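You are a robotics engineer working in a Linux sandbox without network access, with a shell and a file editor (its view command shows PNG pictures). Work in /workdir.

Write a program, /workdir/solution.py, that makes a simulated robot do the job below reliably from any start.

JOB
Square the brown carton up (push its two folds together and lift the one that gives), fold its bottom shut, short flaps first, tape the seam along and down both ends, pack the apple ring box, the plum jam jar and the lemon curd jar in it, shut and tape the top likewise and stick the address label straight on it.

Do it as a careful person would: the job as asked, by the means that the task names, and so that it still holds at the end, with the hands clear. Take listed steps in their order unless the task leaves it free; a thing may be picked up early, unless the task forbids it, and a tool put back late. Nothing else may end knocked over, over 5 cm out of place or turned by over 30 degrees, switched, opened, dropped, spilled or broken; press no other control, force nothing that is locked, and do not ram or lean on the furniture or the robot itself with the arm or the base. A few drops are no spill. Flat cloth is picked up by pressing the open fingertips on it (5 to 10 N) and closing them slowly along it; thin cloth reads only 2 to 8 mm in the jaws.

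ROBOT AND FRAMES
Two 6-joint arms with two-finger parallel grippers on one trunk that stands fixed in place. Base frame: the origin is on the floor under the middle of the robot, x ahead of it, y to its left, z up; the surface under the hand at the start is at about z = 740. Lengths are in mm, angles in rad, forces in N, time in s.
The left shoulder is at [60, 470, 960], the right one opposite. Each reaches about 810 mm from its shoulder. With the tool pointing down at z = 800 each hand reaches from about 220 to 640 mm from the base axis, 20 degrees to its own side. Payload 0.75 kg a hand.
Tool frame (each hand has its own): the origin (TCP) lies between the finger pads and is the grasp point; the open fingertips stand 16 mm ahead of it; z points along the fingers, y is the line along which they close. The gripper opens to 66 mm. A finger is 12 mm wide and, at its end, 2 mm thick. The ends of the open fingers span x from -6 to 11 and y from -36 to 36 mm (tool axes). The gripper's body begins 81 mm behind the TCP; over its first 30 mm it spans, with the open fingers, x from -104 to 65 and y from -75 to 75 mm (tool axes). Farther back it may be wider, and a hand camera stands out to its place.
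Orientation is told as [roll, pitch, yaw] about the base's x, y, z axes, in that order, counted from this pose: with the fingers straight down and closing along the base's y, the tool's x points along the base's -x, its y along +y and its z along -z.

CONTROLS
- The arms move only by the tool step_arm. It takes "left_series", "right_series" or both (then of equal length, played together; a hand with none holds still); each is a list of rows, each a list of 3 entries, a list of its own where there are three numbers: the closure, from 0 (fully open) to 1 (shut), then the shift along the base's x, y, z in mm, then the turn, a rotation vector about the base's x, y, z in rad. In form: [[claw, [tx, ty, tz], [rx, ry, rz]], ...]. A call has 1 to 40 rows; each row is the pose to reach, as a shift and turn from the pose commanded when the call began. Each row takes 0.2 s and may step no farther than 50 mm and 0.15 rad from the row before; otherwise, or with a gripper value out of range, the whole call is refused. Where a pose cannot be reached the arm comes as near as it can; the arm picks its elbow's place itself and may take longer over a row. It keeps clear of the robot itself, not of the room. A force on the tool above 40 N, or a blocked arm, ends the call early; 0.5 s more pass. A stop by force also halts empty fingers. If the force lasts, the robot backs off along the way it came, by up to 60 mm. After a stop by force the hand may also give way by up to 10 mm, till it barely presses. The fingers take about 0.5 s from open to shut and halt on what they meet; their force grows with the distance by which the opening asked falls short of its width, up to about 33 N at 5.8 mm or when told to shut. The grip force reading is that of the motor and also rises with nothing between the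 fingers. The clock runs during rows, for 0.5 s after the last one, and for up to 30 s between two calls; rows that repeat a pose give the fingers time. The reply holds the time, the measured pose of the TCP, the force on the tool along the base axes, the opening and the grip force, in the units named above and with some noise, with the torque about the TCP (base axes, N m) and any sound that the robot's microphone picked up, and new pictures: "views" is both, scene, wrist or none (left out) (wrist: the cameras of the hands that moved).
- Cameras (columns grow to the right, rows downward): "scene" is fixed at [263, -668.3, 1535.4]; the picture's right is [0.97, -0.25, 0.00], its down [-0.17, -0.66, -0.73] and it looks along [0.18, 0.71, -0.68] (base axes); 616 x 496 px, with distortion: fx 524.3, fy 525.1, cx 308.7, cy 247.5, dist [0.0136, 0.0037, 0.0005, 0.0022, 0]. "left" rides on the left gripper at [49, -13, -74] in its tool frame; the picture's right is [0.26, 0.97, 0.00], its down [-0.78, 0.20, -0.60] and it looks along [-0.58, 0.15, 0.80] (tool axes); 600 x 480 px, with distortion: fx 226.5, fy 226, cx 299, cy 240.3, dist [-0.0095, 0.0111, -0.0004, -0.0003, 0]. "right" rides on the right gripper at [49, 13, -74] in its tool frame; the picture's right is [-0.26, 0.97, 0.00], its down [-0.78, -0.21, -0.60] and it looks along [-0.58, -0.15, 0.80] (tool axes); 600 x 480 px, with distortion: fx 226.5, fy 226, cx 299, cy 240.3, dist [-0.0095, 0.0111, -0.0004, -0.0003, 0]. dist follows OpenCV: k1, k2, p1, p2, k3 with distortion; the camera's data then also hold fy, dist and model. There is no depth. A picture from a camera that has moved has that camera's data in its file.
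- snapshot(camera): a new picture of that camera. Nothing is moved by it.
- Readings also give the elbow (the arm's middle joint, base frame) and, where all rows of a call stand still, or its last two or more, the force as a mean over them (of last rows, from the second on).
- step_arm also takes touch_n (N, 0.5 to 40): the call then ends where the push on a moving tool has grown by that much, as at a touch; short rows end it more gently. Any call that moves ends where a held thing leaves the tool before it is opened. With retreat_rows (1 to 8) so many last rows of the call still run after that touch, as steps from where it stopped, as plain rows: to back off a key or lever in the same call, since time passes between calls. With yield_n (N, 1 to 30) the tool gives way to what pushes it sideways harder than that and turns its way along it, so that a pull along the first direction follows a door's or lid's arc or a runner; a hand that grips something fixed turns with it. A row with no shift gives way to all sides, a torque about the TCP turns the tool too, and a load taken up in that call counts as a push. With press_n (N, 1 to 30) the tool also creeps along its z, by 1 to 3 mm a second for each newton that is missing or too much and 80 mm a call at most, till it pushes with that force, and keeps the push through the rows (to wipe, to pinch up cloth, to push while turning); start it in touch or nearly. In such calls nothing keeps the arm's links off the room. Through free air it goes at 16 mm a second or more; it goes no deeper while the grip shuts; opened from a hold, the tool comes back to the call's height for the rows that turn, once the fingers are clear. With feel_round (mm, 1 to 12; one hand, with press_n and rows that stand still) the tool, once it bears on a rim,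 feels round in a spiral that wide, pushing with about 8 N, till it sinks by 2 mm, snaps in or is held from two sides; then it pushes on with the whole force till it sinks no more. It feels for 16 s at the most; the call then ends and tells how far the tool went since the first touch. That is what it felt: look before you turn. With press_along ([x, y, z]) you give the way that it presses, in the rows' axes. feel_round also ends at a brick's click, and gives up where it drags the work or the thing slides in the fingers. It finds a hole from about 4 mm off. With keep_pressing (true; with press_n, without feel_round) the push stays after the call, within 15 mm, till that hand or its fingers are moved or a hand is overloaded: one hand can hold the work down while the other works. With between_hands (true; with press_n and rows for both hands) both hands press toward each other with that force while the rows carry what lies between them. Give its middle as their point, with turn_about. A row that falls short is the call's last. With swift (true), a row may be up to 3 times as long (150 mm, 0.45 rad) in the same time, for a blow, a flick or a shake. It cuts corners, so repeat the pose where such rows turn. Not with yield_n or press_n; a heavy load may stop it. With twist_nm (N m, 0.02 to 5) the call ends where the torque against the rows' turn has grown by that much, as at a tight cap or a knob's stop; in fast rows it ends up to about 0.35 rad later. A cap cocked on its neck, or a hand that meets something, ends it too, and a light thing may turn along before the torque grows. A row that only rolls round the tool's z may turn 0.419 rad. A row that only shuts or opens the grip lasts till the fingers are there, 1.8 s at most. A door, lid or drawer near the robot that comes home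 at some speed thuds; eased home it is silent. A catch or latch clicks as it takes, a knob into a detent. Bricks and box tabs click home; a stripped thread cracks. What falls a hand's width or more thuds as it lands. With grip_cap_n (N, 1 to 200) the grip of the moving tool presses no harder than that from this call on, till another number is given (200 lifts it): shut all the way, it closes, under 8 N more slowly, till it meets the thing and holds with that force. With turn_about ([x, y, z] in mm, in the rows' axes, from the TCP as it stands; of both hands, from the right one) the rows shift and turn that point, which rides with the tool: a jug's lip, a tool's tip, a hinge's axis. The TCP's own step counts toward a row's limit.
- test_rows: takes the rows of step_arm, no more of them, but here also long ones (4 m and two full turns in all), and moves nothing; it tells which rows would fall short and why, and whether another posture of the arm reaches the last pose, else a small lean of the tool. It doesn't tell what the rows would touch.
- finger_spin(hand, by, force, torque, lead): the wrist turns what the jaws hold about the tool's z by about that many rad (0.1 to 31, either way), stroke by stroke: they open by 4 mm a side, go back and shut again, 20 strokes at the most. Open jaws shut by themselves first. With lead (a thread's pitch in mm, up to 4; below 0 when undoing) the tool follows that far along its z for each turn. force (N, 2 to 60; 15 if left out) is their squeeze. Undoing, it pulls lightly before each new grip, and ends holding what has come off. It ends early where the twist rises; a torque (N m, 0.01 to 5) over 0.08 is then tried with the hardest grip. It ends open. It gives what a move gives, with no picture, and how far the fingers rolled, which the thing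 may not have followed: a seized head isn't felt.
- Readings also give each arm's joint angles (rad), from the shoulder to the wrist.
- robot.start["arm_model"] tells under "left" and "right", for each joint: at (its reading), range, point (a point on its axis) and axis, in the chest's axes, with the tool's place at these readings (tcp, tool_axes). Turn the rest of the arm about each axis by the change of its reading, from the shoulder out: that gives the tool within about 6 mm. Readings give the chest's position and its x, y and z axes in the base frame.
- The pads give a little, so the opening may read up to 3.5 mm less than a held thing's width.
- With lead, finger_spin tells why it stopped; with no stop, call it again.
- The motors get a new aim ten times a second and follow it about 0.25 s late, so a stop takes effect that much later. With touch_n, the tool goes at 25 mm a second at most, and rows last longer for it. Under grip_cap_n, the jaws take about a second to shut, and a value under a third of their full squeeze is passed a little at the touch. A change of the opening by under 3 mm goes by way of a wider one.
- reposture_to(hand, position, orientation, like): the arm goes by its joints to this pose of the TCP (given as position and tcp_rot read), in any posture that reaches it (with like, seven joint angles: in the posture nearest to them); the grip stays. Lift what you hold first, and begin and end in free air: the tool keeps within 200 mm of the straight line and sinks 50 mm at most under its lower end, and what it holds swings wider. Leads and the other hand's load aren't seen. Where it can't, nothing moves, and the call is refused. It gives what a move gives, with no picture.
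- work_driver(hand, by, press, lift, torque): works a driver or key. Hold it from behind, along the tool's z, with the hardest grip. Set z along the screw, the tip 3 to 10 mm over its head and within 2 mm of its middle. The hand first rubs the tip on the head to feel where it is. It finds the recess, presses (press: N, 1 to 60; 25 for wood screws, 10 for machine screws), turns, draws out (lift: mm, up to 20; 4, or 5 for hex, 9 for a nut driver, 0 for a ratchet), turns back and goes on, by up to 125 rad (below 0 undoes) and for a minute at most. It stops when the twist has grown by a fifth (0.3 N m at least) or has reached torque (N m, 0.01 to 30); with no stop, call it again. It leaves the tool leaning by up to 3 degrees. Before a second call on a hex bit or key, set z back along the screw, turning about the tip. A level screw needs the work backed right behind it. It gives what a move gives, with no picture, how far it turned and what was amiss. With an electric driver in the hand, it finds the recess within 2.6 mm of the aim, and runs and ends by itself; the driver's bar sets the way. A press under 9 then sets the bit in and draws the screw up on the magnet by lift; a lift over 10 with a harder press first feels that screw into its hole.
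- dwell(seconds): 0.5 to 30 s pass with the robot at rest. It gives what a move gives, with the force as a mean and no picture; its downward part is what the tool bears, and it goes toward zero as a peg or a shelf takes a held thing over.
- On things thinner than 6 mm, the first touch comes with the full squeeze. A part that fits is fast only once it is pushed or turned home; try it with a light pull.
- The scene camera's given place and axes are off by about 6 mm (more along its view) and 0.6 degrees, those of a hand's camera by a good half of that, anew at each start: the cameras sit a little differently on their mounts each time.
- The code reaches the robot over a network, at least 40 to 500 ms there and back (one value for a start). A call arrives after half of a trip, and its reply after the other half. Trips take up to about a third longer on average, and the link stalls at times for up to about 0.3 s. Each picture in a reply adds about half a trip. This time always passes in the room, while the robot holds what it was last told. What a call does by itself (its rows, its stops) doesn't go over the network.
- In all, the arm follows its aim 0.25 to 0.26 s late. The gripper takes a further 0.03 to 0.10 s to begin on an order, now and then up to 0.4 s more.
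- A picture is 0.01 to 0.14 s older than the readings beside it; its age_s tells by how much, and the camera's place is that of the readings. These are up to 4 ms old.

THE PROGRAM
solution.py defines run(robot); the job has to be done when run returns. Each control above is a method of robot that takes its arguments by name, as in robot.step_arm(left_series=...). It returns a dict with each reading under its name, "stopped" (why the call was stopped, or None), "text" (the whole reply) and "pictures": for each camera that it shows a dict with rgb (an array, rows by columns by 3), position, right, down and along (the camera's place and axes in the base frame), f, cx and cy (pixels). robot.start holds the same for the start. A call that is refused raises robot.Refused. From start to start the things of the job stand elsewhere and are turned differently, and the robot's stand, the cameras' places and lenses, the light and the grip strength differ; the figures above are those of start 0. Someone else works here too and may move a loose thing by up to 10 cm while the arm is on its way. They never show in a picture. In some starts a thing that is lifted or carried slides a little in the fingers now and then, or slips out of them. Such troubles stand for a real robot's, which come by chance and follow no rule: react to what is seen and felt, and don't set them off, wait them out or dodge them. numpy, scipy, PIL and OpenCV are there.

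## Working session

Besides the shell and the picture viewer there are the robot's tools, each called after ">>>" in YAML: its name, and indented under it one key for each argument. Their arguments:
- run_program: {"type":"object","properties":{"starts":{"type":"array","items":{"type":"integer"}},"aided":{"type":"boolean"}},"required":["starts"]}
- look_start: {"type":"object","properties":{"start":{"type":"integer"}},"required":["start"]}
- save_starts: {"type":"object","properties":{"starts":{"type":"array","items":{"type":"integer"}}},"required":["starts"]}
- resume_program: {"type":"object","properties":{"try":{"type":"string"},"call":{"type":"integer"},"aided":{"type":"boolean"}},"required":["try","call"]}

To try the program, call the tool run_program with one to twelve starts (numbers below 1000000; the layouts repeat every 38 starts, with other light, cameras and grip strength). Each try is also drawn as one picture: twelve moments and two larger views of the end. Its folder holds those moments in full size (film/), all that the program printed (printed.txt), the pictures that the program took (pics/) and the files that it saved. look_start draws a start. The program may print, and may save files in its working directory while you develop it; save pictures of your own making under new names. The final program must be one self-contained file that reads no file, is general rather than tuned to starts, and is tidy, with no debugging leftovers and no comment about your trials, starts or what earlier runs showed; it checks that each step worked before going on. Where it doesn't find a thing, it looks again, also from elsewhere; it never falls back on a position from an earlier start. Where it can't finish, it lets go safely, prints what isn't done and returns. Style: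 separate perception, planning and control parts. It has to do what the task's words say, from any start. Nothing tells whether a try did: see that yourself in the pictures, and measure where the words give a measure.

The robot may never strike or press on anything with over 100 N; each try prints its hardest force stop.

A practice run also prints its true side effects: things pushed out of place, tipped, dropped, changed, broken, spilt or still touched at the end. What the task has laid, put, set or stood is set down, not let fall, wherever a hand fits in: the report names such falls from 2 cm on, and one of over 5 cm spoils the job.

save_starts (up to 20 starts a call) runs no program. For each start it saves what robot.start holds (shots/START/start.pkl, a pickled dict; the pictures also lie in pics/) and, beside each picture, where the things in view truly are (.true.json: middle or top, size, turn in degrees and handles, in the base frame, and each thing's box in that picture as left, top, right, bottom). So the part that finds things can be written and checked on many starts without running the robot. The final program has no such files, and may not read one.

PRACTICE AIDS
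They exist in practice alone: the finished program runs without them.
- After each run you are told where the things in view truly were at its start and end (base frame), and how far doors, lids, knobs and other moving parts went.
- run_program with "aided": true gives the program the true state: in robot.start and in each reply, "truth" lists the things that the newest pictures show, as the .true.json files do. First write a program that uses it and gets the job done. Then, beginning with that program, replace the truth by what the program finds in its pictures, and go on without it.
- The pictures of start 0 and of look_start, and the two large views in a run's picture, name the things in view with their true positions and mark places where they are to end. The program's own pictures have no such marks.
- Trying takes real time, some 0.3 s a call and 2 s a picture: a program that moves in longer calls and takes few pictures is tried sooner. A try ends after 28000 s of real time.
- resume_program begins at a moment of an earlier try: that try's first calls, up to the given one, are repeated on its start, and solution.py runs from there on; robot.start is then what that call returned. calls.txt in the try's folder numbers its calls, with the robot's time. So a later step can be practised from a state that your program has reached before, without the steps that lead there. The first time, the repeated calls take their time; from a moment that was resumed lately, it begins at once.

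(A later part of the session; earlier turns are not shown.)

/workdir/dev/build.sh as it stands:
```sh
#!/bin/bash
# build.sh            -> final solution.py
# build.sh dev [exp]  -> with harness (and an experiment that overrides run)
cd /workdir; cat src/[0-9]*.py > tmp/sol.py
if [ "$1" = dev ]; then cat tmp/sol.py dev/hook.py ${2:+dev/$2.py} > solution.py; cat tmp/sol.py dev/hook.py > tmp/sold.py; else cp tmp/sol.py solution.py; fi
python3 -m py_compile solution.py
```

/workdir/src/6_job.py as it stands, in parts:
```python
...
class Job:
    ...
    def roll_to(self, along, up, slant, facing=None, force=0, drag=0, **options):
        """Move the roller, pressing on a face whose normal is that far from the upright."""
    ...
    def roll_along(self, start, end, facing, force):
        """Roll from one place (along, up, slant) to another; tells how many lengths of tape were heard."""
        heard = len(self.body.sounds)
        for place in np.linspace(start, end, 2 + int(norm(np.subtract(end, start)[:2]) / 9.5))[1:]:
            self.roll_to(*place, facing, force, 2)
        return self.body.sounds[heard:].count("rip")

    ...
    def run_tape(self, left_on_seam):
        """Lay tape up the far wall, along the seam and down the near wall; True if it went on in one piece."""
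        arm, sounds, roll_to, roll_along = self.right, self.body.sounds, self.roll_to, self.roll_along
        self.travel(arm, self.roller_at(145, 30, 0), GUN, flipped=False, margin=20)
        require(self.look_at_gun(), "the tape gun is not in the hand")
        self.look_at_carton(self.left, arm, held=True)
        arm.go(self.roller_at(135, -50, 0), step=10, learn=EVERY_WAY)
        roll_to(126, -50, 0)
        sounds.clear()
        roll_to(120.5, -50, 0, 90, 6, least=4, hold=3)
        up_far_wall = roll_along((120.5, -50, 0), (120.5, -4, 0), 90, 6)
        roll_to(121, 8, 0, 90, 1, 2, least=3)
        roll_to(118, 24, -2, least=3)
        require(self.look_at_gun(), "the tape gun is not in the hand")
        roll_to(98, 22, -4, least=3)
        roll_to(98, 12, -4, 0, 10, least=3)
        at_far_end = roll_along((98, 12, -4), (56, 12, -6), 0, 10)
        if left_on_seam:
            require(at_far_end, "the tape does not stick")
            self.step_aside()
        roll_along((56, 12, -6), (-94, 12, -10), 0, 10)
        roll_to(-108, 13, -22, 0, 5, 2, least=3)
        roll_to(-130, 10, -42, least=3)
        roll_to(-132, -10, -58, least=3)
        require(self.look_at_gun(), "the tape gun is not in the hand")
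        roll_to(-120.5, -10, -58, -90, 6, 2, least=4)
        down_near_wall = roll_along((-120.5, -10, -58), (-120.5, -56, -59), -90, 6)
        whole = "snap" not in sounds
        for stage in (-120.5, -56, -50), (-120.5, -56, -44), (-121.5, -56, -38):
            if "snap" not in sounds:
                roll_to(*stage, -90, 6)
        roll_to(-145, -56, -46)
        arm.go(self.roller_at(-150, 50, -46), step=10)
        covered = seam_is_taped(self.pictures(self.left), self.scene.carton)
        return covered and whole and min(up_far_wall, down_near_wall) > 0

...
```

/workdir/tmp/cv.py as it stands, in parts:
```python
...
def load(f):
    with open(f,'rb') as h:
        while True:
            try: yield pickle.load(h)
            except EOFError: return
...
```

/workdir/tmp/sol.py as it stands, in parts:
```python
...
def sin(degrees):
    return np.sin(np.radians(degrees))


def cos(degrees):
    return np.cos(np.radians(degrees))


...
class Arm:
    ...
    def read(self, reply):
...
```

View /workdir/runs/067_start10/film.png

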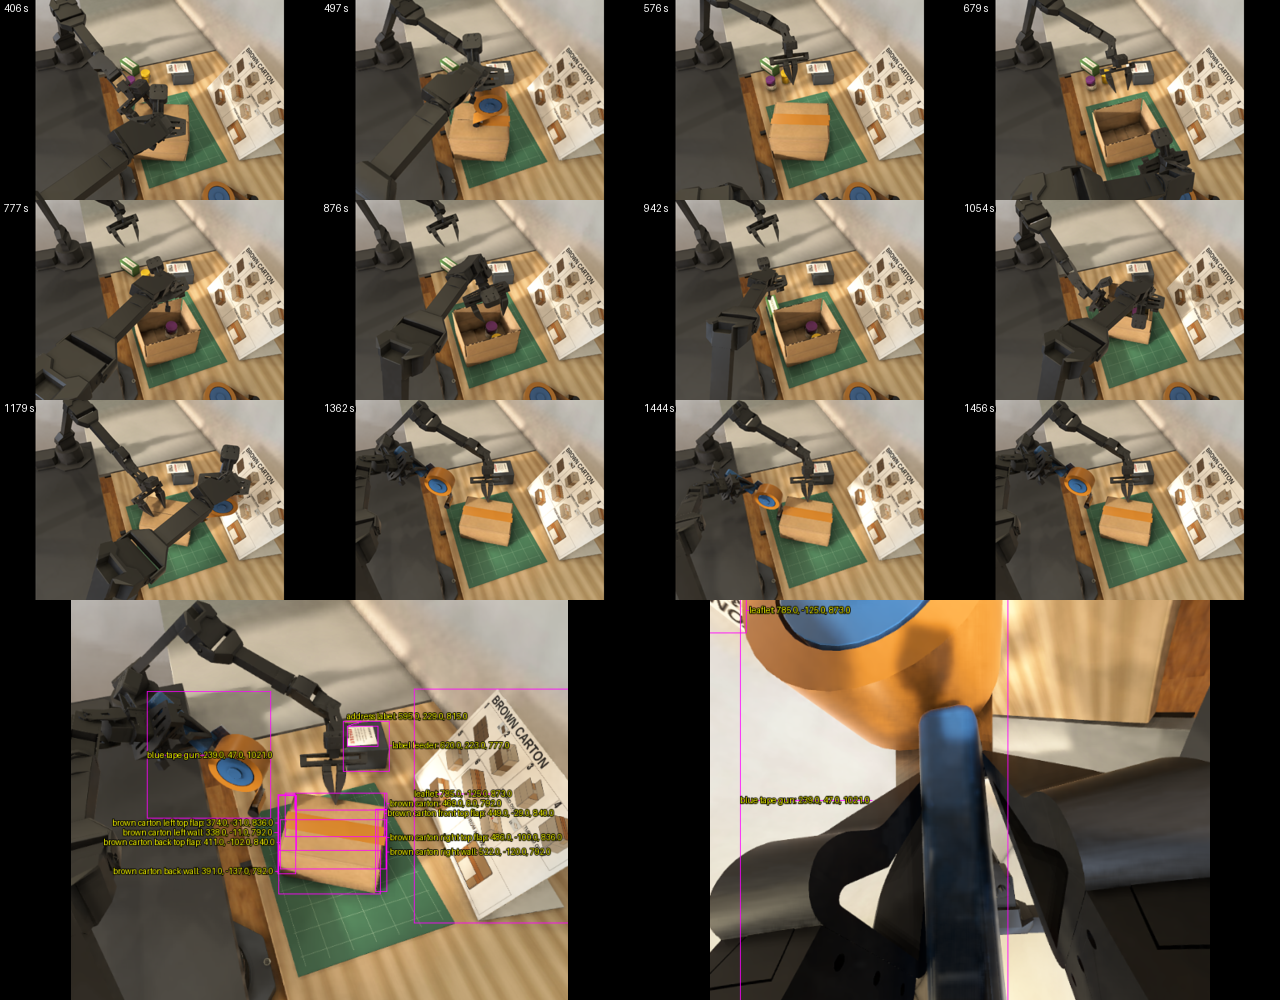

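```bash
cd /workdir; python3 - <<'E'
p='src/6_job.py'; s=open(p).read()
s=s.replace('''        sounds.clear()
        roll_to(120.5, -50, 0, 90, 6, least=4, hold=3)
        up_far_wall = roll_along((120.5, -50, 0), (120.5, -4, 0), 90, 6)
''','''        roll_to(120.5, -50, 0, 90, 6, least=4, hold=3)
        roll_along((120.5, -50, 0), (120.5, -32, 0), 90, 6)
        sounds.clear()
        up_far_wall = roll_along((120.5, -32, 0), (120.5, -4, 0), 90, 6)
''')
s=s.replace('''        down_near_wall = roll_along((-120.5, -10, -58), (-120.5, -56, -59), -90, 6)
        whole = "snap" not in sounds
''','''        down_near_wall = roll_along((-120.5, -10, -58), (-120.5, -37, -59), -90, 6)
        whole = "snap" not in sounds
        down_near_wall += roll_along((-120.5, -37, -59), (-120.5, -56, -59), -90, 6)
        sounds.clear()
''')
open(p,'w').write(s)
E
cat src/4_plan.py
```

```text
# =============================================================================
# Planning: poses
# =============================================================================

EYE = vec(49, 0, -74)    # a hand's camera, tool frame


def viewpoint(eye, target, roll):
    """Pose that shows the target in the half of the picture that the fingers leave free."""
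    z = unit(target - eye)
    y = unit(np.cross(heading(roll), z))
    R = np.column_stack([np.cross(y, z), y, z]) @ turn(Y, 10)
    return Pose(eye - R @ EYE, R)


def viewpoints(space, target, distance, tilts, sides=range(0, 360, 30), flipped=False):
    """Reachable, free postures that look at a target from several sides: (posture, pose)."""
    found = []
    for tilt, side, roll in itertools.product(tilts, sides, range(0, 360, 30)):
        eye = target + distance * (heading(side) * sin(tilt) + Z * cos(tilt))
        pose = viewpoint(eye, target, roll)
        q = space.chain.solve(pose, flipped)
        if space.chain.room(q) > 0.12 and abs(q[4]) > 0.4:
            found.append((q, pose))
    clear = space.clearance(np.array([q for q, _ in found])) if found else []
    return [option for option, c in zip(found, clear) if c > 35]


def varied(options, start, count):
    """Some of the options (posture, pose) that differ the most, in a short order."""
    chosen = [min(options, key=lambda o: length([o[0], start]))]
    while len(chosen) < count:
        chosen.append(max(options, key=lambda o: min(norm((o[0] - c[0]) * (3, 3, 3, 1.2, 1.5, 0.7))
                                                     for c in chosen)))
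    return min(itertools.permutations(chosen), key=lambda way: length([start] + [q for q, _ in way]))


class Scene:
    """What is known of the table: the mat, the loose things' places (x, y, yaw) and the carton."""

    def __init__(self, mat):
        self.mat, self.places, self.carton = mat, {}, None

    @property
    def edge(self):
        """The table's near edge."""
        return self.mat[0] - 202

    def spot(self, rolls):
        """Place (x, y, yaw) where the hands can work on the carton, clear of the goods on the table.

        For taping it is turned, which keeps the right wrist from coming straight.
        """
        if not any(name in self.places for name in GOODS):
            return vec(430, -55, -30)
        return vec(max(392, self.edge + 72), *((-120, 0), (-125, -18), (-120, 0), (-145, 0))[rolls])

    @property
    def furniture(self):
        x, y, _ = self.mat
        leaflet = turn(Y, 36)
        return [slab(self.edge, 1000, -1200, y + 495, MAT), slab(self.edge, 1000, -1200, y - 430, 830),
                Box(vec(x + 205, y, TABLE) + leaflet @ vec(60, 0, 165), vec(60, 300, 165), leaflet)]

    def solids(self, *without):
        """Boxes round everything but the named things."""
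        things = [part for name, place in self.places.items() if name not in without
                  for part in (gun_parts(place) if name == GUN else [solid(name, place)])]
        return self.furniture + things + ([self.carton.solid] if self.carton and "carton" not in without else [])


def solid(name, place):
    length, width, height = KINDS[name].size
    if name == LABEL:
        return box(level(place, 777.5) + heading(place[2]) * 14, (142, 120, 75), place[2])
    return box(level(place, TABLE + height / 2), (length, width, height), place[2])


def gun_parts(place):
    gun = lying_gun(place)
    return [box(gun.p + gun.R @ middle, size, place[2]) for middle, size in
            ((vec(34, 10, -2), (100, 100, 54)), (vec(110, -32, -2), (84, 62, 54)), (vec(-88, -16, -7), (136, 24, 42)))]


def footprint(thing):
    """Points round and in the base of an upright box."""
    grid = [np.linspace(-half, half, 2 + int(half / 10)) for half in thing.half[:2]]
    return level(thing.centre, MAT + 5) + np.array(list(itertools.product(*grid, [0]))) @ thing.R.T


def apart(thing, others):
    return min((distances(footprint(thing), other).min() for other in others), default=999)


def left_at_fold(p, u, tilt):
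    """Pose of the left hand behind its fold, with the lower of its cameras over the carton."""
    R = lean(u, tilt) @ turn(Z, 180)
    return tip(p - R[:, 0] * 2 * FINGERTIP[0], R)


def at_folds(place, back, height):
    """Poses of the left and right hands behind the flat carton's folds."""
    middle, u = level(place, MAT + height), heading(place[2])
    return (left_at_fold(middle - u * (185 + back), u, 14), tip(middle + u * (185 + back), lean(-u, 40)))


def squaring_room(scene, spaces, place):
    """Balls (middles, radii) that the flat carton there and the hands at its folds fill, or None."""
    flat = solid(FLAT_CARTON, place)
    fixed = scene.solids(FLAT_CARTON, *GOODS)[1:]
    points = footprint(flat)
    past_mat = at_folds(place, 0, 0)[0].p[1] - scene.mat[1] - MAT_HALF[1]
    if (points[:, 0].min() < 205 or place[0] < scene.edge + 80 or apart(flat, fixed) < 12
            or -10 < past_mat < 16):    # there the left fingertips would catch on the mat's rim
        return None
    middles, radii = [points], [np.full(len(points), 10)]
    for hand, high, low in zip(HANDS, at_folds(place, 16, 40), at_folds(place, 6, -3)):
        space = spaces[hand].among(fixed)
        postures = trace(space.chain, [high, low], False)
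        if postures is None or space.clearance(postures).min() < 4:
            return None
        balls = space.chain.balls(postures, space.hand_balls)
        middles, radii = middles + list(balls[0]), radii + [balls[1]] * len(postures)
    return np.vstack(middles), np.concatenate(radii)


def hinders(name, place, room, margin):
    return (distances(room[0], solid(name, place)) - room[1]).min() < margin


def plan_squaring(scene, spaces):
    """Where to square the carton with the least moving of things, and the room that this takes."""
    def effort(place):
        return 0 if place is now else 50 + 0.25 * norm((place - now) * (1, 1, 6))

    now, best = scene.places[FLAT_CARTON], (np.inf, None, None)
    options = [vec(x, y, yaw) for x in range(340, 500, 20) for y in range(-280, -30, 15)
               for yaw in (now[2],)]
    for place in [now] + sorted(options, key=effort):
        if effort(place) >= best[0]:
            break
        spare = [ZERO] if place is now else [vec(10, -10, 0), vec(-10, 10, 0)]
        rooms = [squaring_room(scene, spaces, place + d) for d in spare]
        if all(rooms):
            room = tuple(map(np.concatenate, zip(*rooms)))
            moves = sum(hinders(name, scene.places[name], room, 3) or in_the_way(scene, name, scene.places[name])
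                        for name in GOODS)
            best = min(best, (effort(place) + 110 * moves, place, room), key=lambda option: option[0])
    return best[1:]


def squeezing(crease, u, opened, rocked, tilts):
    """Poses at the folds, and the line between them, for a carton that rocks on a crease."""
    left = crease + 210 * (-u * cos(rocked) + Z * sin(rocked))
    right = crease + 160 * (u * cos(opened - rocked) + Z * sin(opened - rocked))
    line = unit(right - left)
    return left_at_fold(left - line * 5, u, tilts[0]), tip(right + line * 4 + Z, lean(-u, tilts[1])), line


def clamping(middle, yaw, roll, half_gap, tilt):
    """Poses of both hands at the long walls; at a roll of 0 the fingertips are side by side."""
    R = turn(Z, yaw) @ turn(Y, roll)
    return {hand: tip(middle + R[:, 1] * half_gap * side, R @ lean(-Y * side, tilt))
            for hand, side in zip(HANDS, (1, -1))}


def steeper_between(a, b):
    """A pose half way, steep enough for the wrist to stay bent."""
    p, R = between(a, b, 0.5)
    return Pose(p, turn(unit(np.cross(Z, R[:, 2])), 18) @ R)


def behind_flap(crease, inward, radius, angle):
    """Point just outside a flap that is folded inward by an angle."""
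    return crease + radius * (Z * cos(angle) + inward * sin(angle)) - 4 * (inward * cos(angle) - Z * sin(angle))


def at_near_flap(carton, angle):
    """Pose of the shut left hand behind the near short flap."""
    crease = carton.rim - carton.e * carton.LONG - carton.n * 20 - Z * 4
    return tip(behind_flap(crease, carton.e, 55, angle), lean(heading(carton.yaw - 15), 56) @ turn(Z, -30))


def at_far_flap(carton, angle, radius=71):
    """Pose of the open right hand with its farther finger behind the far short flap."""
    R = turn(carton.e, np.interp(angle, (20, 60), (20, 10))) @ lean(-carton.n, 0)
    point = behind_flap(carton.rim + carton.e * carton.LONG - carton.n * 20 - Z * 4, -carton.e, radius, angle)
    return tip(point - carton.e * 33 - R[:, 0] * FINGERTIP[0], R)


def at_left_flap(carton, angle, radius):
    """Pose of the open left hand with its lower finger behind the left long flap."""
    R = lean(heading(carton.yaw - 72), 48) @ turn(Z, -90)
    point = behind_flap(carton.rim + carton.n * 82 - carton.e * 16, -carton.n, radius, angle)
    return tip(point - R[:, 1] * np.sign(R[2, 1]) * 34 - R[:, 0] * FINGERTIP[0], R)


Hold = namedtuple("Hold", "tilt along cant")    # the hand's lean, its place along the box, its lean sideways
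PACKING_HOLD = Hold(24, 22, 0)
HOLDS = [Hold(tilt, along, cant) for cant in (0, 12, -12, 22, -22)
         for tilt, along in ((24, 0), (24, -34), (34, -34), (44, -34))]


def grasp(name, place, toward, hold):
    """Pose that grips one of the goods by its top, leaning toward a heading."""
    R = turn(heading(toward), hold.cant) @ lean(heading(toward), hold.tilt)
    top = level(place, KINDS[name].top) + heading(toward) * hold.along * (name == APPLES)
    return Pose(top - Z * 8 - R[:, 0] * FINGERTIP[0], R)


def grasp_headings(scene, space, name, place, hold):
    """Headings with which a hand can take a thing up or set it down, the most reachable first."""
    def crowding(toward):
        postures = trace(space.chain, [moved(grasp(name, place, toward, hold), Z * z) for z in (0, 70)], False)
        if postures is None:
            return None
        clear = space.clearance(postures).min()
        spare = min(space.chain.room(q) for q in postures)
        return None if clear < 3 else -min(clear, 25) - 100 * min(spare, 0.3) + 5 * abs(postures[0, 5])

    space = space.among(scene.solids(name))
    headings = place[2] + vec(0, 180) if name == APPLES else range(-180, 180, 20)
    scores = {toward: crowding(toward) for toward in headings}
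    return sorted((toward for toward in scores if scores[toward] is not None), key=scores.get)


def in_the_way(scene, name, place):
    """Whether a thing there would hinder the work on the carton."""
    x, y, _ = scene.spot(0)
    return apart(solid(name, place), [slab(x - 150, x + 215, -900, y + 122, 900)]) < 0


def free_places(scene, name):
    """Places on the table for one of the goods, out of the way and with room round them."""
    others = scene.solids(name)[2:]
    xs, ys = np.arange(max(scene.edge + 45, 270), 640, 20), np.arange(20, scene.mat[1] + 456, 15)
    for place in itertools.product(xs, ys, range(-90, 90, 30) if name == APPLES else [0]):
        thing = solid(name, place)
        corners = footprint(thing)
        if (corners[:, 0].min() > scene.edge + 12 and corners[:, 1].max() < scene.mat[1] + 483
                and not in_the_way(scene, name, place) and apart(thing, others) > 18):
            yield vec(*place)


Move = namedtuple("Move", "hand hold start_heading place end_heading")


def plan_move(scene, spaces, name, places):
    """How one hand can take one of the goods to the first of some places that allows it, or None."""
    ways = [(hand, hold, grasp_headings(scene, spaces[hand], name, scene.places[name], hold))
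            for hold in HOLDS if name == APPLES or not hold.cant for hand in HANDS]
    ways = [way for way in ways if way[2]][:6]
    for place in places if ways else ():
        for hand, hold, starts in ways:
            ends = grasp_headings(scene, spaces[hand], name, place, hold._replace(cant=0))
            if ends:
                return Move(hand, hold, starts[0], place, ends[0])
    return None


def plan_parking(scene, spaces, name, room=None):
    """A move that takes one of the goods out of the carton's way and of a room, toward the robot."""
    def cost(place):
        return (0.3 * norm((place - scene.places[name])[:2]) + 0.3 * place[0]
                + abs(footprint(solid(name, place))[:, 1].min() - 90))

    return plan_move(scene, spaces, name, (place for place in sorted(free_places(scene, name), key=cost)
                                           if not (room and hinders(name, place, room, 10))))


def plan_relay(scene, spaces, name):
    """A move that brings one of the goods to where the right hand, with some to spare, can take it."""
    places = sorted(free_places(scene, name), key=lambda place: norm(place[:2] - (310, 60)))
    return plan_move(scene, spaces, name, (
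        place for place in places if place[0] < 480 and place[1] < 170
        and all(grasp_headings(scene, spaces[RIGHT], name, place + d, PACKING_HOLD)
                for d in (ZERO, vec(5, 5, 5), vec(0, -5, -5)))))


def in_carton(carton, name, end, side, inward, height):
    """Pose over a thing's place in the carton, tilted so that the hand passes the flaps."""
    tilt = turn(carton.n, -11 * end)
    R = tilt @ lean(carton.n * side, 24)
    resting = 749 + (KINDS[name].size[2] - 8) * cos(11) + 26 * sin(11)
    return Pose(level(carton.middle, resting + height) + carton.e * (34 - inward) * end + carton.n * 35 * side
                - R[:, 0] * FINGERTIP[0], R)


GUN_GRIP = Pose(vec(-41, -16, -6), lean(X, 45) @ turn(Z, 180))    # the tool in the gun's frame


def compose(a, b):
    return Pose(a.p + a.R @ b.p, a.R @ b.R)


def inverse(a):
    return Pose(-a.p @ a.R, a.R.T)


def lying_gun(place):
    return Pose(level(place, GUN_HEIGHT), turn(Z, place[2]))


def gun_axes(carton, slant):
    """The gun's axes for taping toward the robot, with the handle slanted from the upright."""
    along = turn(carton.n, slant) @ -Z
    return np.column_stack([along, np.cross(-carton.n, along), -carton.n])


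def label_grip(free_end, u, pitch, aside):
    """Pose that pinches the free end of a label that points along u; the hand comes from aside."""
    flat = turn(Z, aside) @ lean(u, 90) @ turn(Z, -90)
    return tip(free_end, turn(np.cross(Z, u), pitch) @ flat)
```

```bash
cd /workdir; cat src/3_route.py; sed -n '/^class Chain/,$p' src/0_geometry.py; grep -n "^def \|^[A-Z]* *[=,]" src/0_geometry.py | head -50 | cut -c1-110; cat dev/sim.py tmp/fs.sh
```

```text
# =============================================================================
# Planning: routes
# =============================================================================

REACH = vec(500, 450, 350, 200, 200, 110)    # mm of hand travel for a rad of each joint
STRAIGHT_WRIST = 0.22                        # nearer to a straight wrist, poses are shunned
PLATFORM = slab(-300, 195, -600, 600, 835)


class Space:
    """Clearance of one arm's postures from boxes and from the other arm."""

    def __init__(self, chain, hand_balls, boxes, other=None):
        self.chain, self.hand_balls, self.boxes, self.other = chain, hand_balls, boxes, other

    def among(self, boxes):
        """The same arm among other boxes, with the other arm out of the way."""
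        return Space(self.chain, self.hand_balls, boxes)

    def clearance(self, postures):
        middles, radii = self.chain.balls(postures, self.hand_balls)
        foot = box(level(self.chain.shoulder, 900), (170, 170, 210))
        clear = np.minimum((distances(middles[:, 7:], foot) - radii[7:]).min(axis=1),
                           (2.8 - np.atleast_2d(postures)[:, 2]) * 200)
        for thing in [PLATFORM] + self.boxes:
            clear = np.minimum(clear, (distances(middles, thing) - radii).min(axis=1))
        if self.other is not None:
            apart = np.linalg.norm(middles[:, :, None] - self.other[0], axis=3)
            clear = np.minimum(clear, (apart - radii[:, None] - self.other[1] - 10).min(axis=(1, 2)))
        return clear

    def bend_for(self, poses, margin, bends=(False, True)):
        """The first bend of the wrist (flipped or not) with which the poses can be followed, or None."""
        for flipped in bends:
            postures = trace(self.chain, poses, flipped)
            if postures is not None and self.clearance(postures).min() >= margin:
                return flipped
        return None

    def route(self, start, end, margin, seed=0):
        """Postures to pass; the margin tapers off toward ends that have less."""
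        at_ends = np.minimum(self.clearance(np.array([start, end])) - 1, margin)

        def free(a, b):
            line = np.linspace(a, b, 2 + int(length([a, b]) / 12))
            needed = [c + 0.12 * np.linalg.norm((line - q) * REACH, axis=1)
                      for c, q in zip(at_ends, (start, end))]
            return (self.clearance(line) >= np.minimum(margin, np.minimum(*needed))).all()

        if free(start, end):
            return [end]
        random = np.random.default_rng(seed)
        for spread in (50, 100, 160, 240, 300):
            shares = random.choice([0, 0, 0.25, 0.5, 0.75, 1, 1], (160, 1))
            vias = start + (end - start) * shares + random.normal(size=(160, 6)) * spread / REACH
            vias = [q for q, c in zip(vias, self.clearance(vias))
                    if c > margin and self.chain.room(q) > 0.15 and abs(q[4]) > STRAIGHT_WRIST
                    and (q[4] * start[4] > 0 or q[4] * end[4] > 0)]
            ways = [[start, a, b, end] for a, b in itertools.product(
                [q for q in vias if free(start, q)], [q for q in vias if free(q, end)])]
            for way in sorted(ways, key=length)[:120]:
                if np.count_nonzero(np.diff(np.sign([q[4] for q in way]))) < 2 and free(*way[1:3]):
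                    return way[2:] if way[1] is way[2] else way[1:]
        raise Unreachable("no free route")


def length(postures):
    return sum(norm((a - b) * REACH) for a, b in zip(postures, postures[1:]))


def trace(chain, poses, flipped, step=25):
    """Postures along straight lines through poses, or None if the arm cannot follow them."""
    line = poses[:1]
    for a, b in zip(poses, poses[1:]):
        count = 1 + int(max(norm(b.p - a.p), 150 * norm(spin_of(b.R @ a.R.T))) / step)
        line += [between(a, b, (i + 1) / count) for i in range(count)]
    postures = []
    for pose in line:
        q = chain.solve(pose, flipped)
        if (chain.room(q) < 0.05 or abs(q[4]) < STRAIGHT_WRIST
                or (postures and np.abs(q - postures[-1]).max() > 1)):
            return None
        postures.append(q)
    return np.array(postures)
class Chain:
    """Kinematics of one arm: joint readings to the tool's pose and back."""

    LOW = vec(-3.054, -1.815, 0.035, -3.054, -1.833, -3.054)
    HIGH = vec(3.054, 1.222, 3.107, 3.054, 2.199, 3.054)
    UPPER_ARM, FOREARM, HAND = vec(60, 0, 300), 300.0, 200.0

    def __init__(self, hand, offsets=np.zeros(6), shift=ZERO):
        self.sign = -1 if hand == LEFT else 1
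        self.offsets = offsets
        self.shoulder = vec(60, -470 * self.sign, 960) + shift

    def links(self, q):
        """Elbow, wrist, tool centre and tool axes, for one posture or an array of them."""
        q = np.moveaxis(q + self.offsets, -1, 0)
        upper = about(2, self.sign * q[0]) @ about(1, q[1])
        fore = upper @ about(1, q[2])
        R = fore @ about(2, self.sign * q[3]) @ about(1, q[4]) @ about(2, self.sign * q[5])
        elbow = self.shoulder + upper @ self.UPPER_ARM
        wrist = elbow + fore[..., 2] * self.FOREARM
        return elbow, wrist, wrist + R[..., 2] * self.HAND, R

    def pose(self, q):
        return Pose(*self.links(q)[2:])

    def solve(self, pose, flipped):
        """Joint readings for a pose with the wrist bent one way or the other, or None."""
        w = pose.p - pose.R[:, 2] * self.HAND - self.shoulder
        upper, crook = norm(self.UPPER_ARM), np.arctan2(self.UPPER_ARM[0], self.UPPER_ARM[2])
        cosine = (w @ w - upper ** 2 - self.FOREARM ** 2) / (2 * upper * self.FOREARM)
        if abs(cosine) > 1:
            return None
        bend, waist = np.arccos(cosine), np.arctan2(w[1], w[0])
        shoulder = (np.arctan2(np.hypot(w[0], w[1]), w[2]) - crook
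                    - np.arctan2(self.FOREARM * np.sin(bend), upper + self.FOREARM * cosine))
        M = (about(2, waist) @ about(1, shoulder + bend + crook)).T @ pose.R
        roll, twist = np.arctan2(M[1, 2], M[0, 2]), np.arctan2(M[2, 1], -M[2, 0])
        pitch = np.arccos(np.clip(M[2, 2], -1, 1))
        if flipped:
            roll, pitch, twist = roll + np.pi, -pitch, twist + np.pi
        q = vec(self.sign * waist, shoulder, bend + crook, self.sign * roll, pitch, self.sign * twist)
        return wrapped(q - self.offsets, 2 * np.pi)

    def nearest(self, pose, near):
        found = [q for q in (self.solve(pose, False), self.solve(pose, True)) if q is not None]
        return min(found, key=lambda q: np.abs(q - near).sum(), default=None)

    def room(self, q):
        """How far a posture is from the nearest joint limit."""
        return -1.0 if q is None else float(min((q - self.LOW).min(), (self.HIGH - q).min()))

    def balls(self, q, hand_balls):
        """Middles and radii of balls that cover the arm and its hand."""
        elbow, wrist, p, R = self.links(np.atleast_2d(q))
        k = np.linspace(0, 1, 7)[:, None]
        middles = np.concatenate([self.shoulder + k[3:6] * (elbow - self.shoulder)[:, None],
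                                  elbow[:, None] + k * (wrist - elbow)[:, None],
                                  p[:, None] + hand_balls[:, :3] @ R.transpose(0, 2, 1)], axis=1)
        return middles, np.r_[np.full(10, 38.0), hand_balls[:, 3]]


def gripper_balls(hand, gap):
    """Balls (x, y, z, radius; tool frame) that cover a gripper and its cameras."""
    half = gap / 2
    balls = [(0, 0, -180, 30), (0, 0, -140, 30), (0, 0, -100, 30), (-80, 0, -120, 33),
             (-45, 0, -118, 20), (52, -13 if hand == LEFT else 13, -79, 19)]
    for s in (1, -1):
        balls += [(0, 58 * s, -93, 25), (0, 30 * s, -93, 25), (0, (half + 10) * s, -55, 26),
                  (1, (half + 7) * s, -27, 18), (2, (half + 4) * s, -6, 11),
                  (2.7, (half + 1) * s, 10, 6.5)]
    return np.array(balls, float)


def distances(points, thing):
    """Signed distances of points from a box."""
    out = np.abs((points - thing.centre) @ thing.R) - thing.half
    return np.linalg.norm(np.maximum(out, 0), axis=-1) + np.minimum(out.max(axis=-1), 0)
34:LEFT, RIGHT = HANDS = ("left", "right")
35:X, Y, Z = np.eye(3)
36:ZERO = np.zeros(3)
37:FLAT = X + Y
38:DOWN = np.diag([-1.0, 1.0, -1.0])
39:FINGERTIP = np.array([2.75, 0.0, 16.0])    # middle of the fingers' ends, tool frame
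40:TABLE, MAT = 740.0, 742.0
46:def vec(*numbers):
50:def unit(v):
54:def unit_rows(v):
58:def norm(v):
62:def sin(degrees):
66:def cos(degrees):
70:def spin(vector):
75:def spin_of(R):
80:def turn(axis, degrees):
84:def heading(degrees):
88:def azimuth(v):
92:def wrapped(degrees, period=360):
96:def level(p, z):
101:def lean(toward, tilt):
107:def tip(p, R):
112:def moved(pose, shift):
116:def between(a, b, share):
120:def box(centre, size, yaw=0):
124:def slab(x0, x1, y0, y1, top):
128:def about(axis, angle):
200:def gripper_balls(hand, gap):
212:def distances(points, thing):
"""offline kinematic dry run of the whole job over layouts: python3 dev/sim.py [layouts] ; V=1 verbose"""
import sys,os,traceback; sys.path.insert(0,'/workdir/tmp')
import sol as S, pickle, numpy as np, time
from sol import *
np.set_printoptions(precision=0,suppress=True,linewidth=200)
W=pickle.load(open('/workdir/data/layouts.pkl','rb')); VERB=int(os.environ.get('V',0))
class Robot:
    class Refused(Exception): pass
    def reposture_to(s,**k): s.jumps+=1; raise s.Refused()
def where():
    return '/'.join('%s:%d'%(f.name,f.lineno) for f in traceback.extract_stack() if f.filename.endswith('sol.py') and f.lineno>JOB0)[-60:]
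JOB0=[i for i,l in enumerate(open('/workdir/tmp/sol.py')) if l.startswith('class Job')][0]
def dry(n,jit=0):
    T,m=W[n]; r=Robot(); r.jumps=0; r.start=pickle.load(open(f'/workdir/shots/{n}/start.pkl','rb')); j=Job(r); b=j.body; clock=[0,0]; low={}; notes=[]; rng=np.random.default_rng(jit)
    def send(rows):
        k=len(next(iter(rows.values()))); clock[0]+=.2*k+.8; Q={h:np.array([x.goal for x in rows[h]]) if h in rows else np.tile(a.goal,(k,1)) for h,a in b.arms.items()}
        B={h:a.chain.balls(Q[h],a.shape(rows[h][-1].closure if h in rows else None)) for h,a in b.arms.items()}
        d=(np.linalg.norm(B[LEFT][0][:,:,None]-B[RIGHT][0][:,None],axis=3)-B[LEFT][1][:,None]-B[RIGHT][1]).min(); D={'arms':d}
        for h in rows:
            a=b.arms[h]; P,rad=B[h]; keep=np.r_[np.ones(10,bool),a.shape()[:,2]<-20] ; keep[28:]=False
            D[h[0]+'-plat']=Space(a.chain,a.shape(),[]).clearance(Q[h]).min()-8
            if j.scene:
                D[h[0]+'-leaf']=(distances(P,j.scene.furniture[2])-rad).min()
                D[h[0]+'-table']=(distances(P,j.scene.furniture[0])-rad)[:,keep].min()
                for nm,pl in j.scene.places.items():
                    if nm!=FLAT_CARTON and not(nm==GUN and (j.in_hand or 'gun' in where())) and not(nm in GOODS and 'pick' in where()) and not (nm==LABEL and 'label' in where()): D[h[0]+'-'+nm[:5]]=min((distances(P,x)-rad).min() for x in (gun_parts(pl) if nm==GUN else [solid(nm,pl)]))
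                c=j.scene.carton
                if c and c.rolls and 'fold' not in where() and 'put_in' not in where(): D[h[0]+'-cart']=(distances(P,c.solid)-rad)[:,keep].min()
            if 'travel' not in where(): D[h[0]+'-room']=min(min(a.chain.room(q),abs(q[4])-.17) for q in Q[h])*100-1
            a.command,a.closure,a.goal,a.way,a.push=rows[h][-1]; a.q=a.goal; a.gap=66*(1-a.closure)
            if a.closure==1 and ('pick' in where() or len(a.held)): a.gap=48 if j.in_hand is None else 22
        if 'roll_along' in where() or 'roll_to' in where(): b.sounds.append('rip')
        if VERB>1: print(where(),{k:round(v) for k,v in D.items() if v<20},*[np.degrees(Q[h][-1]) for h in rows])
        for k,v in D.items():
            if v<3 and v<low.get(k,(99,))[0]: low[k]=(v,where().split('/')[-1])
    b.send=send
    def req(c,t):
        if 'no free' in t or 'reach' in t or 'cannot' in t or 'no room' in t: REQ(c,t)
    S.require=req
    lf=j.lift_fold
    def survey():
        R_=np.random.default_rng(n+100*jit)
        j.scene=sc=Scene(level(T.get('mat',m),0))
        for nm in GOODS+(LABEL,): sc.places[nm]=vec(*T[nm]['centre'][:2],wrapped(T[nm]['yaw']+90*(nm==LABEL),180))
        g=T.get('blue tape gun',dict(centre=[m[0]+R_.uniform(0,75),m[1]-R_.uniform(305,350)],yaw=R_.uniform(-5,23))); sc.places[GUN]=vec(*g['centre'][:2],g['yaw'])
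        c=T.get('brown carton',dict(centre=[m[0]-10,m[1]+70,0],yaw=-100)); sc.places[FLAT_CARTON]=vec(*(vec(*c['centre'])+heading(c['yaw'])*80)[:2],c['yaw'])
        j.rest(j.right); j.rest(j.left)
    j.survey=survey
    def look(*a,**k): clock[1]+=2; return 0
    def lookc(*a,**k):
        clock[1]+=3; c=j.scene.carton
        if jit and 'centre' in where() and 'reach' not in where() and norm(c[:3]-j.scene.spot(c.rolls))<1: d=rng.uniform(-1,1,3)*(16,16,5); j.scene.carton=c._replace(x=c.x+d[0],y=c.y+d[1],yaw=c.yaw+d[2])
        return 0
    j.look_again=look; j.look_at_carton=lookc; j.look_at_gun=lambda:True
    for nm in('move','slide_flat_carton'):
        def wrap(f,nm=nm):
            def g(*a):
                p=dict(j.scene.places); f(*a); k=a[0] if nm=='move' else FLAT_CARTON; notes.append('%s%s>%s%s'%(k[:4],p[k],j.scene.places[k],a[1][0][0]+str(HOLDS.index(a[1][1])) if nm=='move' else ''))
            return g
        setattr(j,nm,wrap(getattr(j,nm)))
    t0=time.time(); res='ok'
    for what,step in j.steps():
        if VERB: print('==',what,int(clock[0]))
        try: step()
        except Trouble as e: res='FAIL %s: %s @%s'%(what,e,'/'.join('%s:%d'%(f.name,f.lineno) for f in traceback.extract_tb(e.__traceback__) if f.lineno>JOB0)); break
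    print(n,res,'t=%d pics=%d jumps=%d cpu=%d'%(*clock,r.jumps,time.time()-t0),' '.join('%s:%d@%s'%(k,*v) for k,v in low.items()),*(notes if os.environ.get('N') else ()),flush=True)
REQ=S.require
for n in list(map(int,sys.argv[1:])) or range(38): dry(n,int(os.environ.get('J',0)))
cat "$@" | sed 's/\. */ /g; s/ \(arms:-7\|l-room:2\|l-cart:-12\|.-cart:-4\)@[a-z_:0-9]*//g; s/ r-room:-[0-9]*@roll_to:[0-9]*//; s/pics=.*cpu=[0-9]*//; s/  */ /g' | cut -c1-330
```

```bash
cd /workdir; dev/build.sh dev x3; sed -i 's/j.look_again=look;/S.seam_is_taped=lambda *a:True; j.pictures=lambda *a:[]; j.look_again=look;/' dev/sim.py; (N=1 python3 dev/sim.py $(seq 0 2 37) > tmp/s1.txt 2>&1 & N=1 python3 dev/sim.py $(seq 1 2 37) > tmp/s2.txt 2>&1; wait); sort -n tmp/s1.txt tmp/s2.txt | grep FAIL | sh tmp/fs.sh | cut -c1-200; python3 - <<'E'
import pickle,numpy as np
W=pickle.load(open('/workdir/data/layouts.pkl','rb'))
for n in (8,13,20,24,28,7,23,14,21,22,25,31):
    T,m=W[n]; m=T.get('mat',m); c=T.get('brown carton'); f=lambda t:'%d,%d,%d'%(*t['centre'][:2],t['yaw']) if t else '-'
    if c: a=np.radians(c['yaw']); c=dict(centre=np.array(c['centre'][:2])+80*np.array([np.cos(a),np.sin(a)]),yaw=c['yaw'])
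    print(n,'mat',np.round(m[:2]),'flat',f(c),'app',f(T['apple ring box']),'jam',f(T['plum jam jar']),'curd',f(T['lemon curd jar']),'lab',f(T['address label']),'gun',f(T.get('blue tape gun')))
E
```

```text
2 FAIL make room for the carton: there is no room to square the carton @make_room:1766 t=11 
7 FAIL make room for the carton: the apple ring box cannot be moved out of the way @make_room:1772 t=11 
8 FAIL make room for the carton: there is no room to square the carton @make_room:1766 t=11 
11 FAIL stick the label on: the label is out of reach @stick_label:2228 t=1071 l-lemon:0@carry:1695 r-plat:-4@travel:1556 r-cart:-14@clamp:1871 l-cart:-29@clamp:1871 l-room:-1@hand_over:2071 appl[394 
12 FAIL make room for the carton: the plum jam jar cannot be moved out of the way @make_room:1772 t=12 
13 FAIL make room for the carton: there is no room to square the carton @make_room:1766 t=11 
14 FAIL stick the label on: the label is out of reach @stick_label:2228 t=1079 r-plat:-4@travel:1556 r-cart:-14@clamp:1871 l-cart:-29@clamp:1871 l-room:-1@hand_over:2071 l-leaf:-24@pick:1678 plum[385 
19 FAIL stick the label on: the label is out of reach @stick_label:2228 t=1010 r-plat:-4@travel:1556 r-cart:-14@clamp:1871 l-cart:-29@clamp:1871 l-room:-1@hand_over:2071 l-apple:1@clamp:1871 flat[ 421
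20 FAIL make room for the carton: there is no room to square the carton @make_room:1766 t=11 
21 FAIL stick the label on: the label is out of reach @stick_label:2228 t=1043 r-room:-2@take_gun:2105 r-plat:-4@travel:1556 r-cart:-14@clamp:1871 l-cart:-29@clamp:1871 l-room:-1@hand_over:2071 flat[ 
22 FAIL tape the bottom: the right hand cannot get to [ 462 -476 813 ] @tape:2078/take_gun:2098 t=286 plum[360 126 -72 ]>[319 185 0 ]l0 flat[ 469 -128 -80 ]>[460 -70 -80 ]
23 FAIL make room for the carton: the apple ring box cannot be moved out of the way @make_room:1772 t=11 
24 FAIL make room for the carton: there is no room to square the carton @make_room:1766 t=11 
25 FAIL tape the bottom: the right hand cannot get to [ 471 -474 814 ] @tape:2078/take_gun:2098 t=292 lemo[447 130 87 ]>[343 275 0 ]l0 flat[ 482 -183 -76 ]>[ 400 -100 -76 ]
28 FAIL make room for the carton: there is no room to square the carton @make_room:1766 t=11 
31 FAIL pack the goods: the apple ring box is out of reach @pack_goods:1732 t=632 l-plum :0@clamp:1871 r-leaf:-5@put_gun_back:2131 r-plat:-4@travel:1556 r-cart:-14@clamp:1871 l-cart:-29@clamp:1871 l-r
8 mat [ 440. -200.] flat 483,-202,-107 app 399,90,47 jam 368,217,-157 curd 288,28,-69 lab 559,118,-82 gun 453,-519,17
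13 mat [ 436. -192.] flat 424,-211,-119 app 409,88,-177 jam 569,77,99 curd 375,177,158 lab 523,194,-92 gun -
20 mat [ 384. -208.] flat 429,-201,-107 app 419,73,-3 jam 427,154,-1 curd 329,145,-91 lab 556,169,-83 gun 416,-528,23
24 mat [380. -80.] flat 365,-129,-89 app 395,256,-85 jam 504,176,-47 curd 286,241,-112 lab 513,293,-83 gun -
28 mat [ 428. -192.] flat 485,-259,-66 app 318,18,104 jam 543,17,-117 curd 352,218,-58 lab 481,143,-65 gun -
7 mat [ 452. -296.] flat 422,-313,-76 app 372,-45,-176 jam 436,156,-167 curd 328,61,164 lab 554,100,-87 gun 539,-616,5
23 mat [ 544. -284.] flat 522,-297,-90 app 599,-63,172 jam 540,155,-87 curd 399,158,-88 lab 632,88,-90 gun 551,-608,10
14 mat [ 380. -144.] flat 315,-178,-86 app 557,119,-4 jam 385,110,-140 curd 293,236,171 lab 431,233,-74 gun -
21 mat [ 452. -156.] flat 415,-149,-91 app 512,133,178 jam 339,157,158 curd 360,254,26 lab 473,246,-83 gun 454,-507,-1
22 mat [ 476. -148.] flat 468,-127,-80 app 452,211,8 jam 360,126,-72 curd 303,273,-140 lab 618,238,-98 gun -
25 mat [ 500. -152.] flat 482,-182,-76 app 615,114,1 jam 410,206,-168 curd 447,130,-93 lab 567,232,-86 gun -
31 mat [ 492. -200.] flat 464,-228,-83 app 627,71,-180 jam 300,65,47 curd 358,167,134 lab 577,180,-90 gun -
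```

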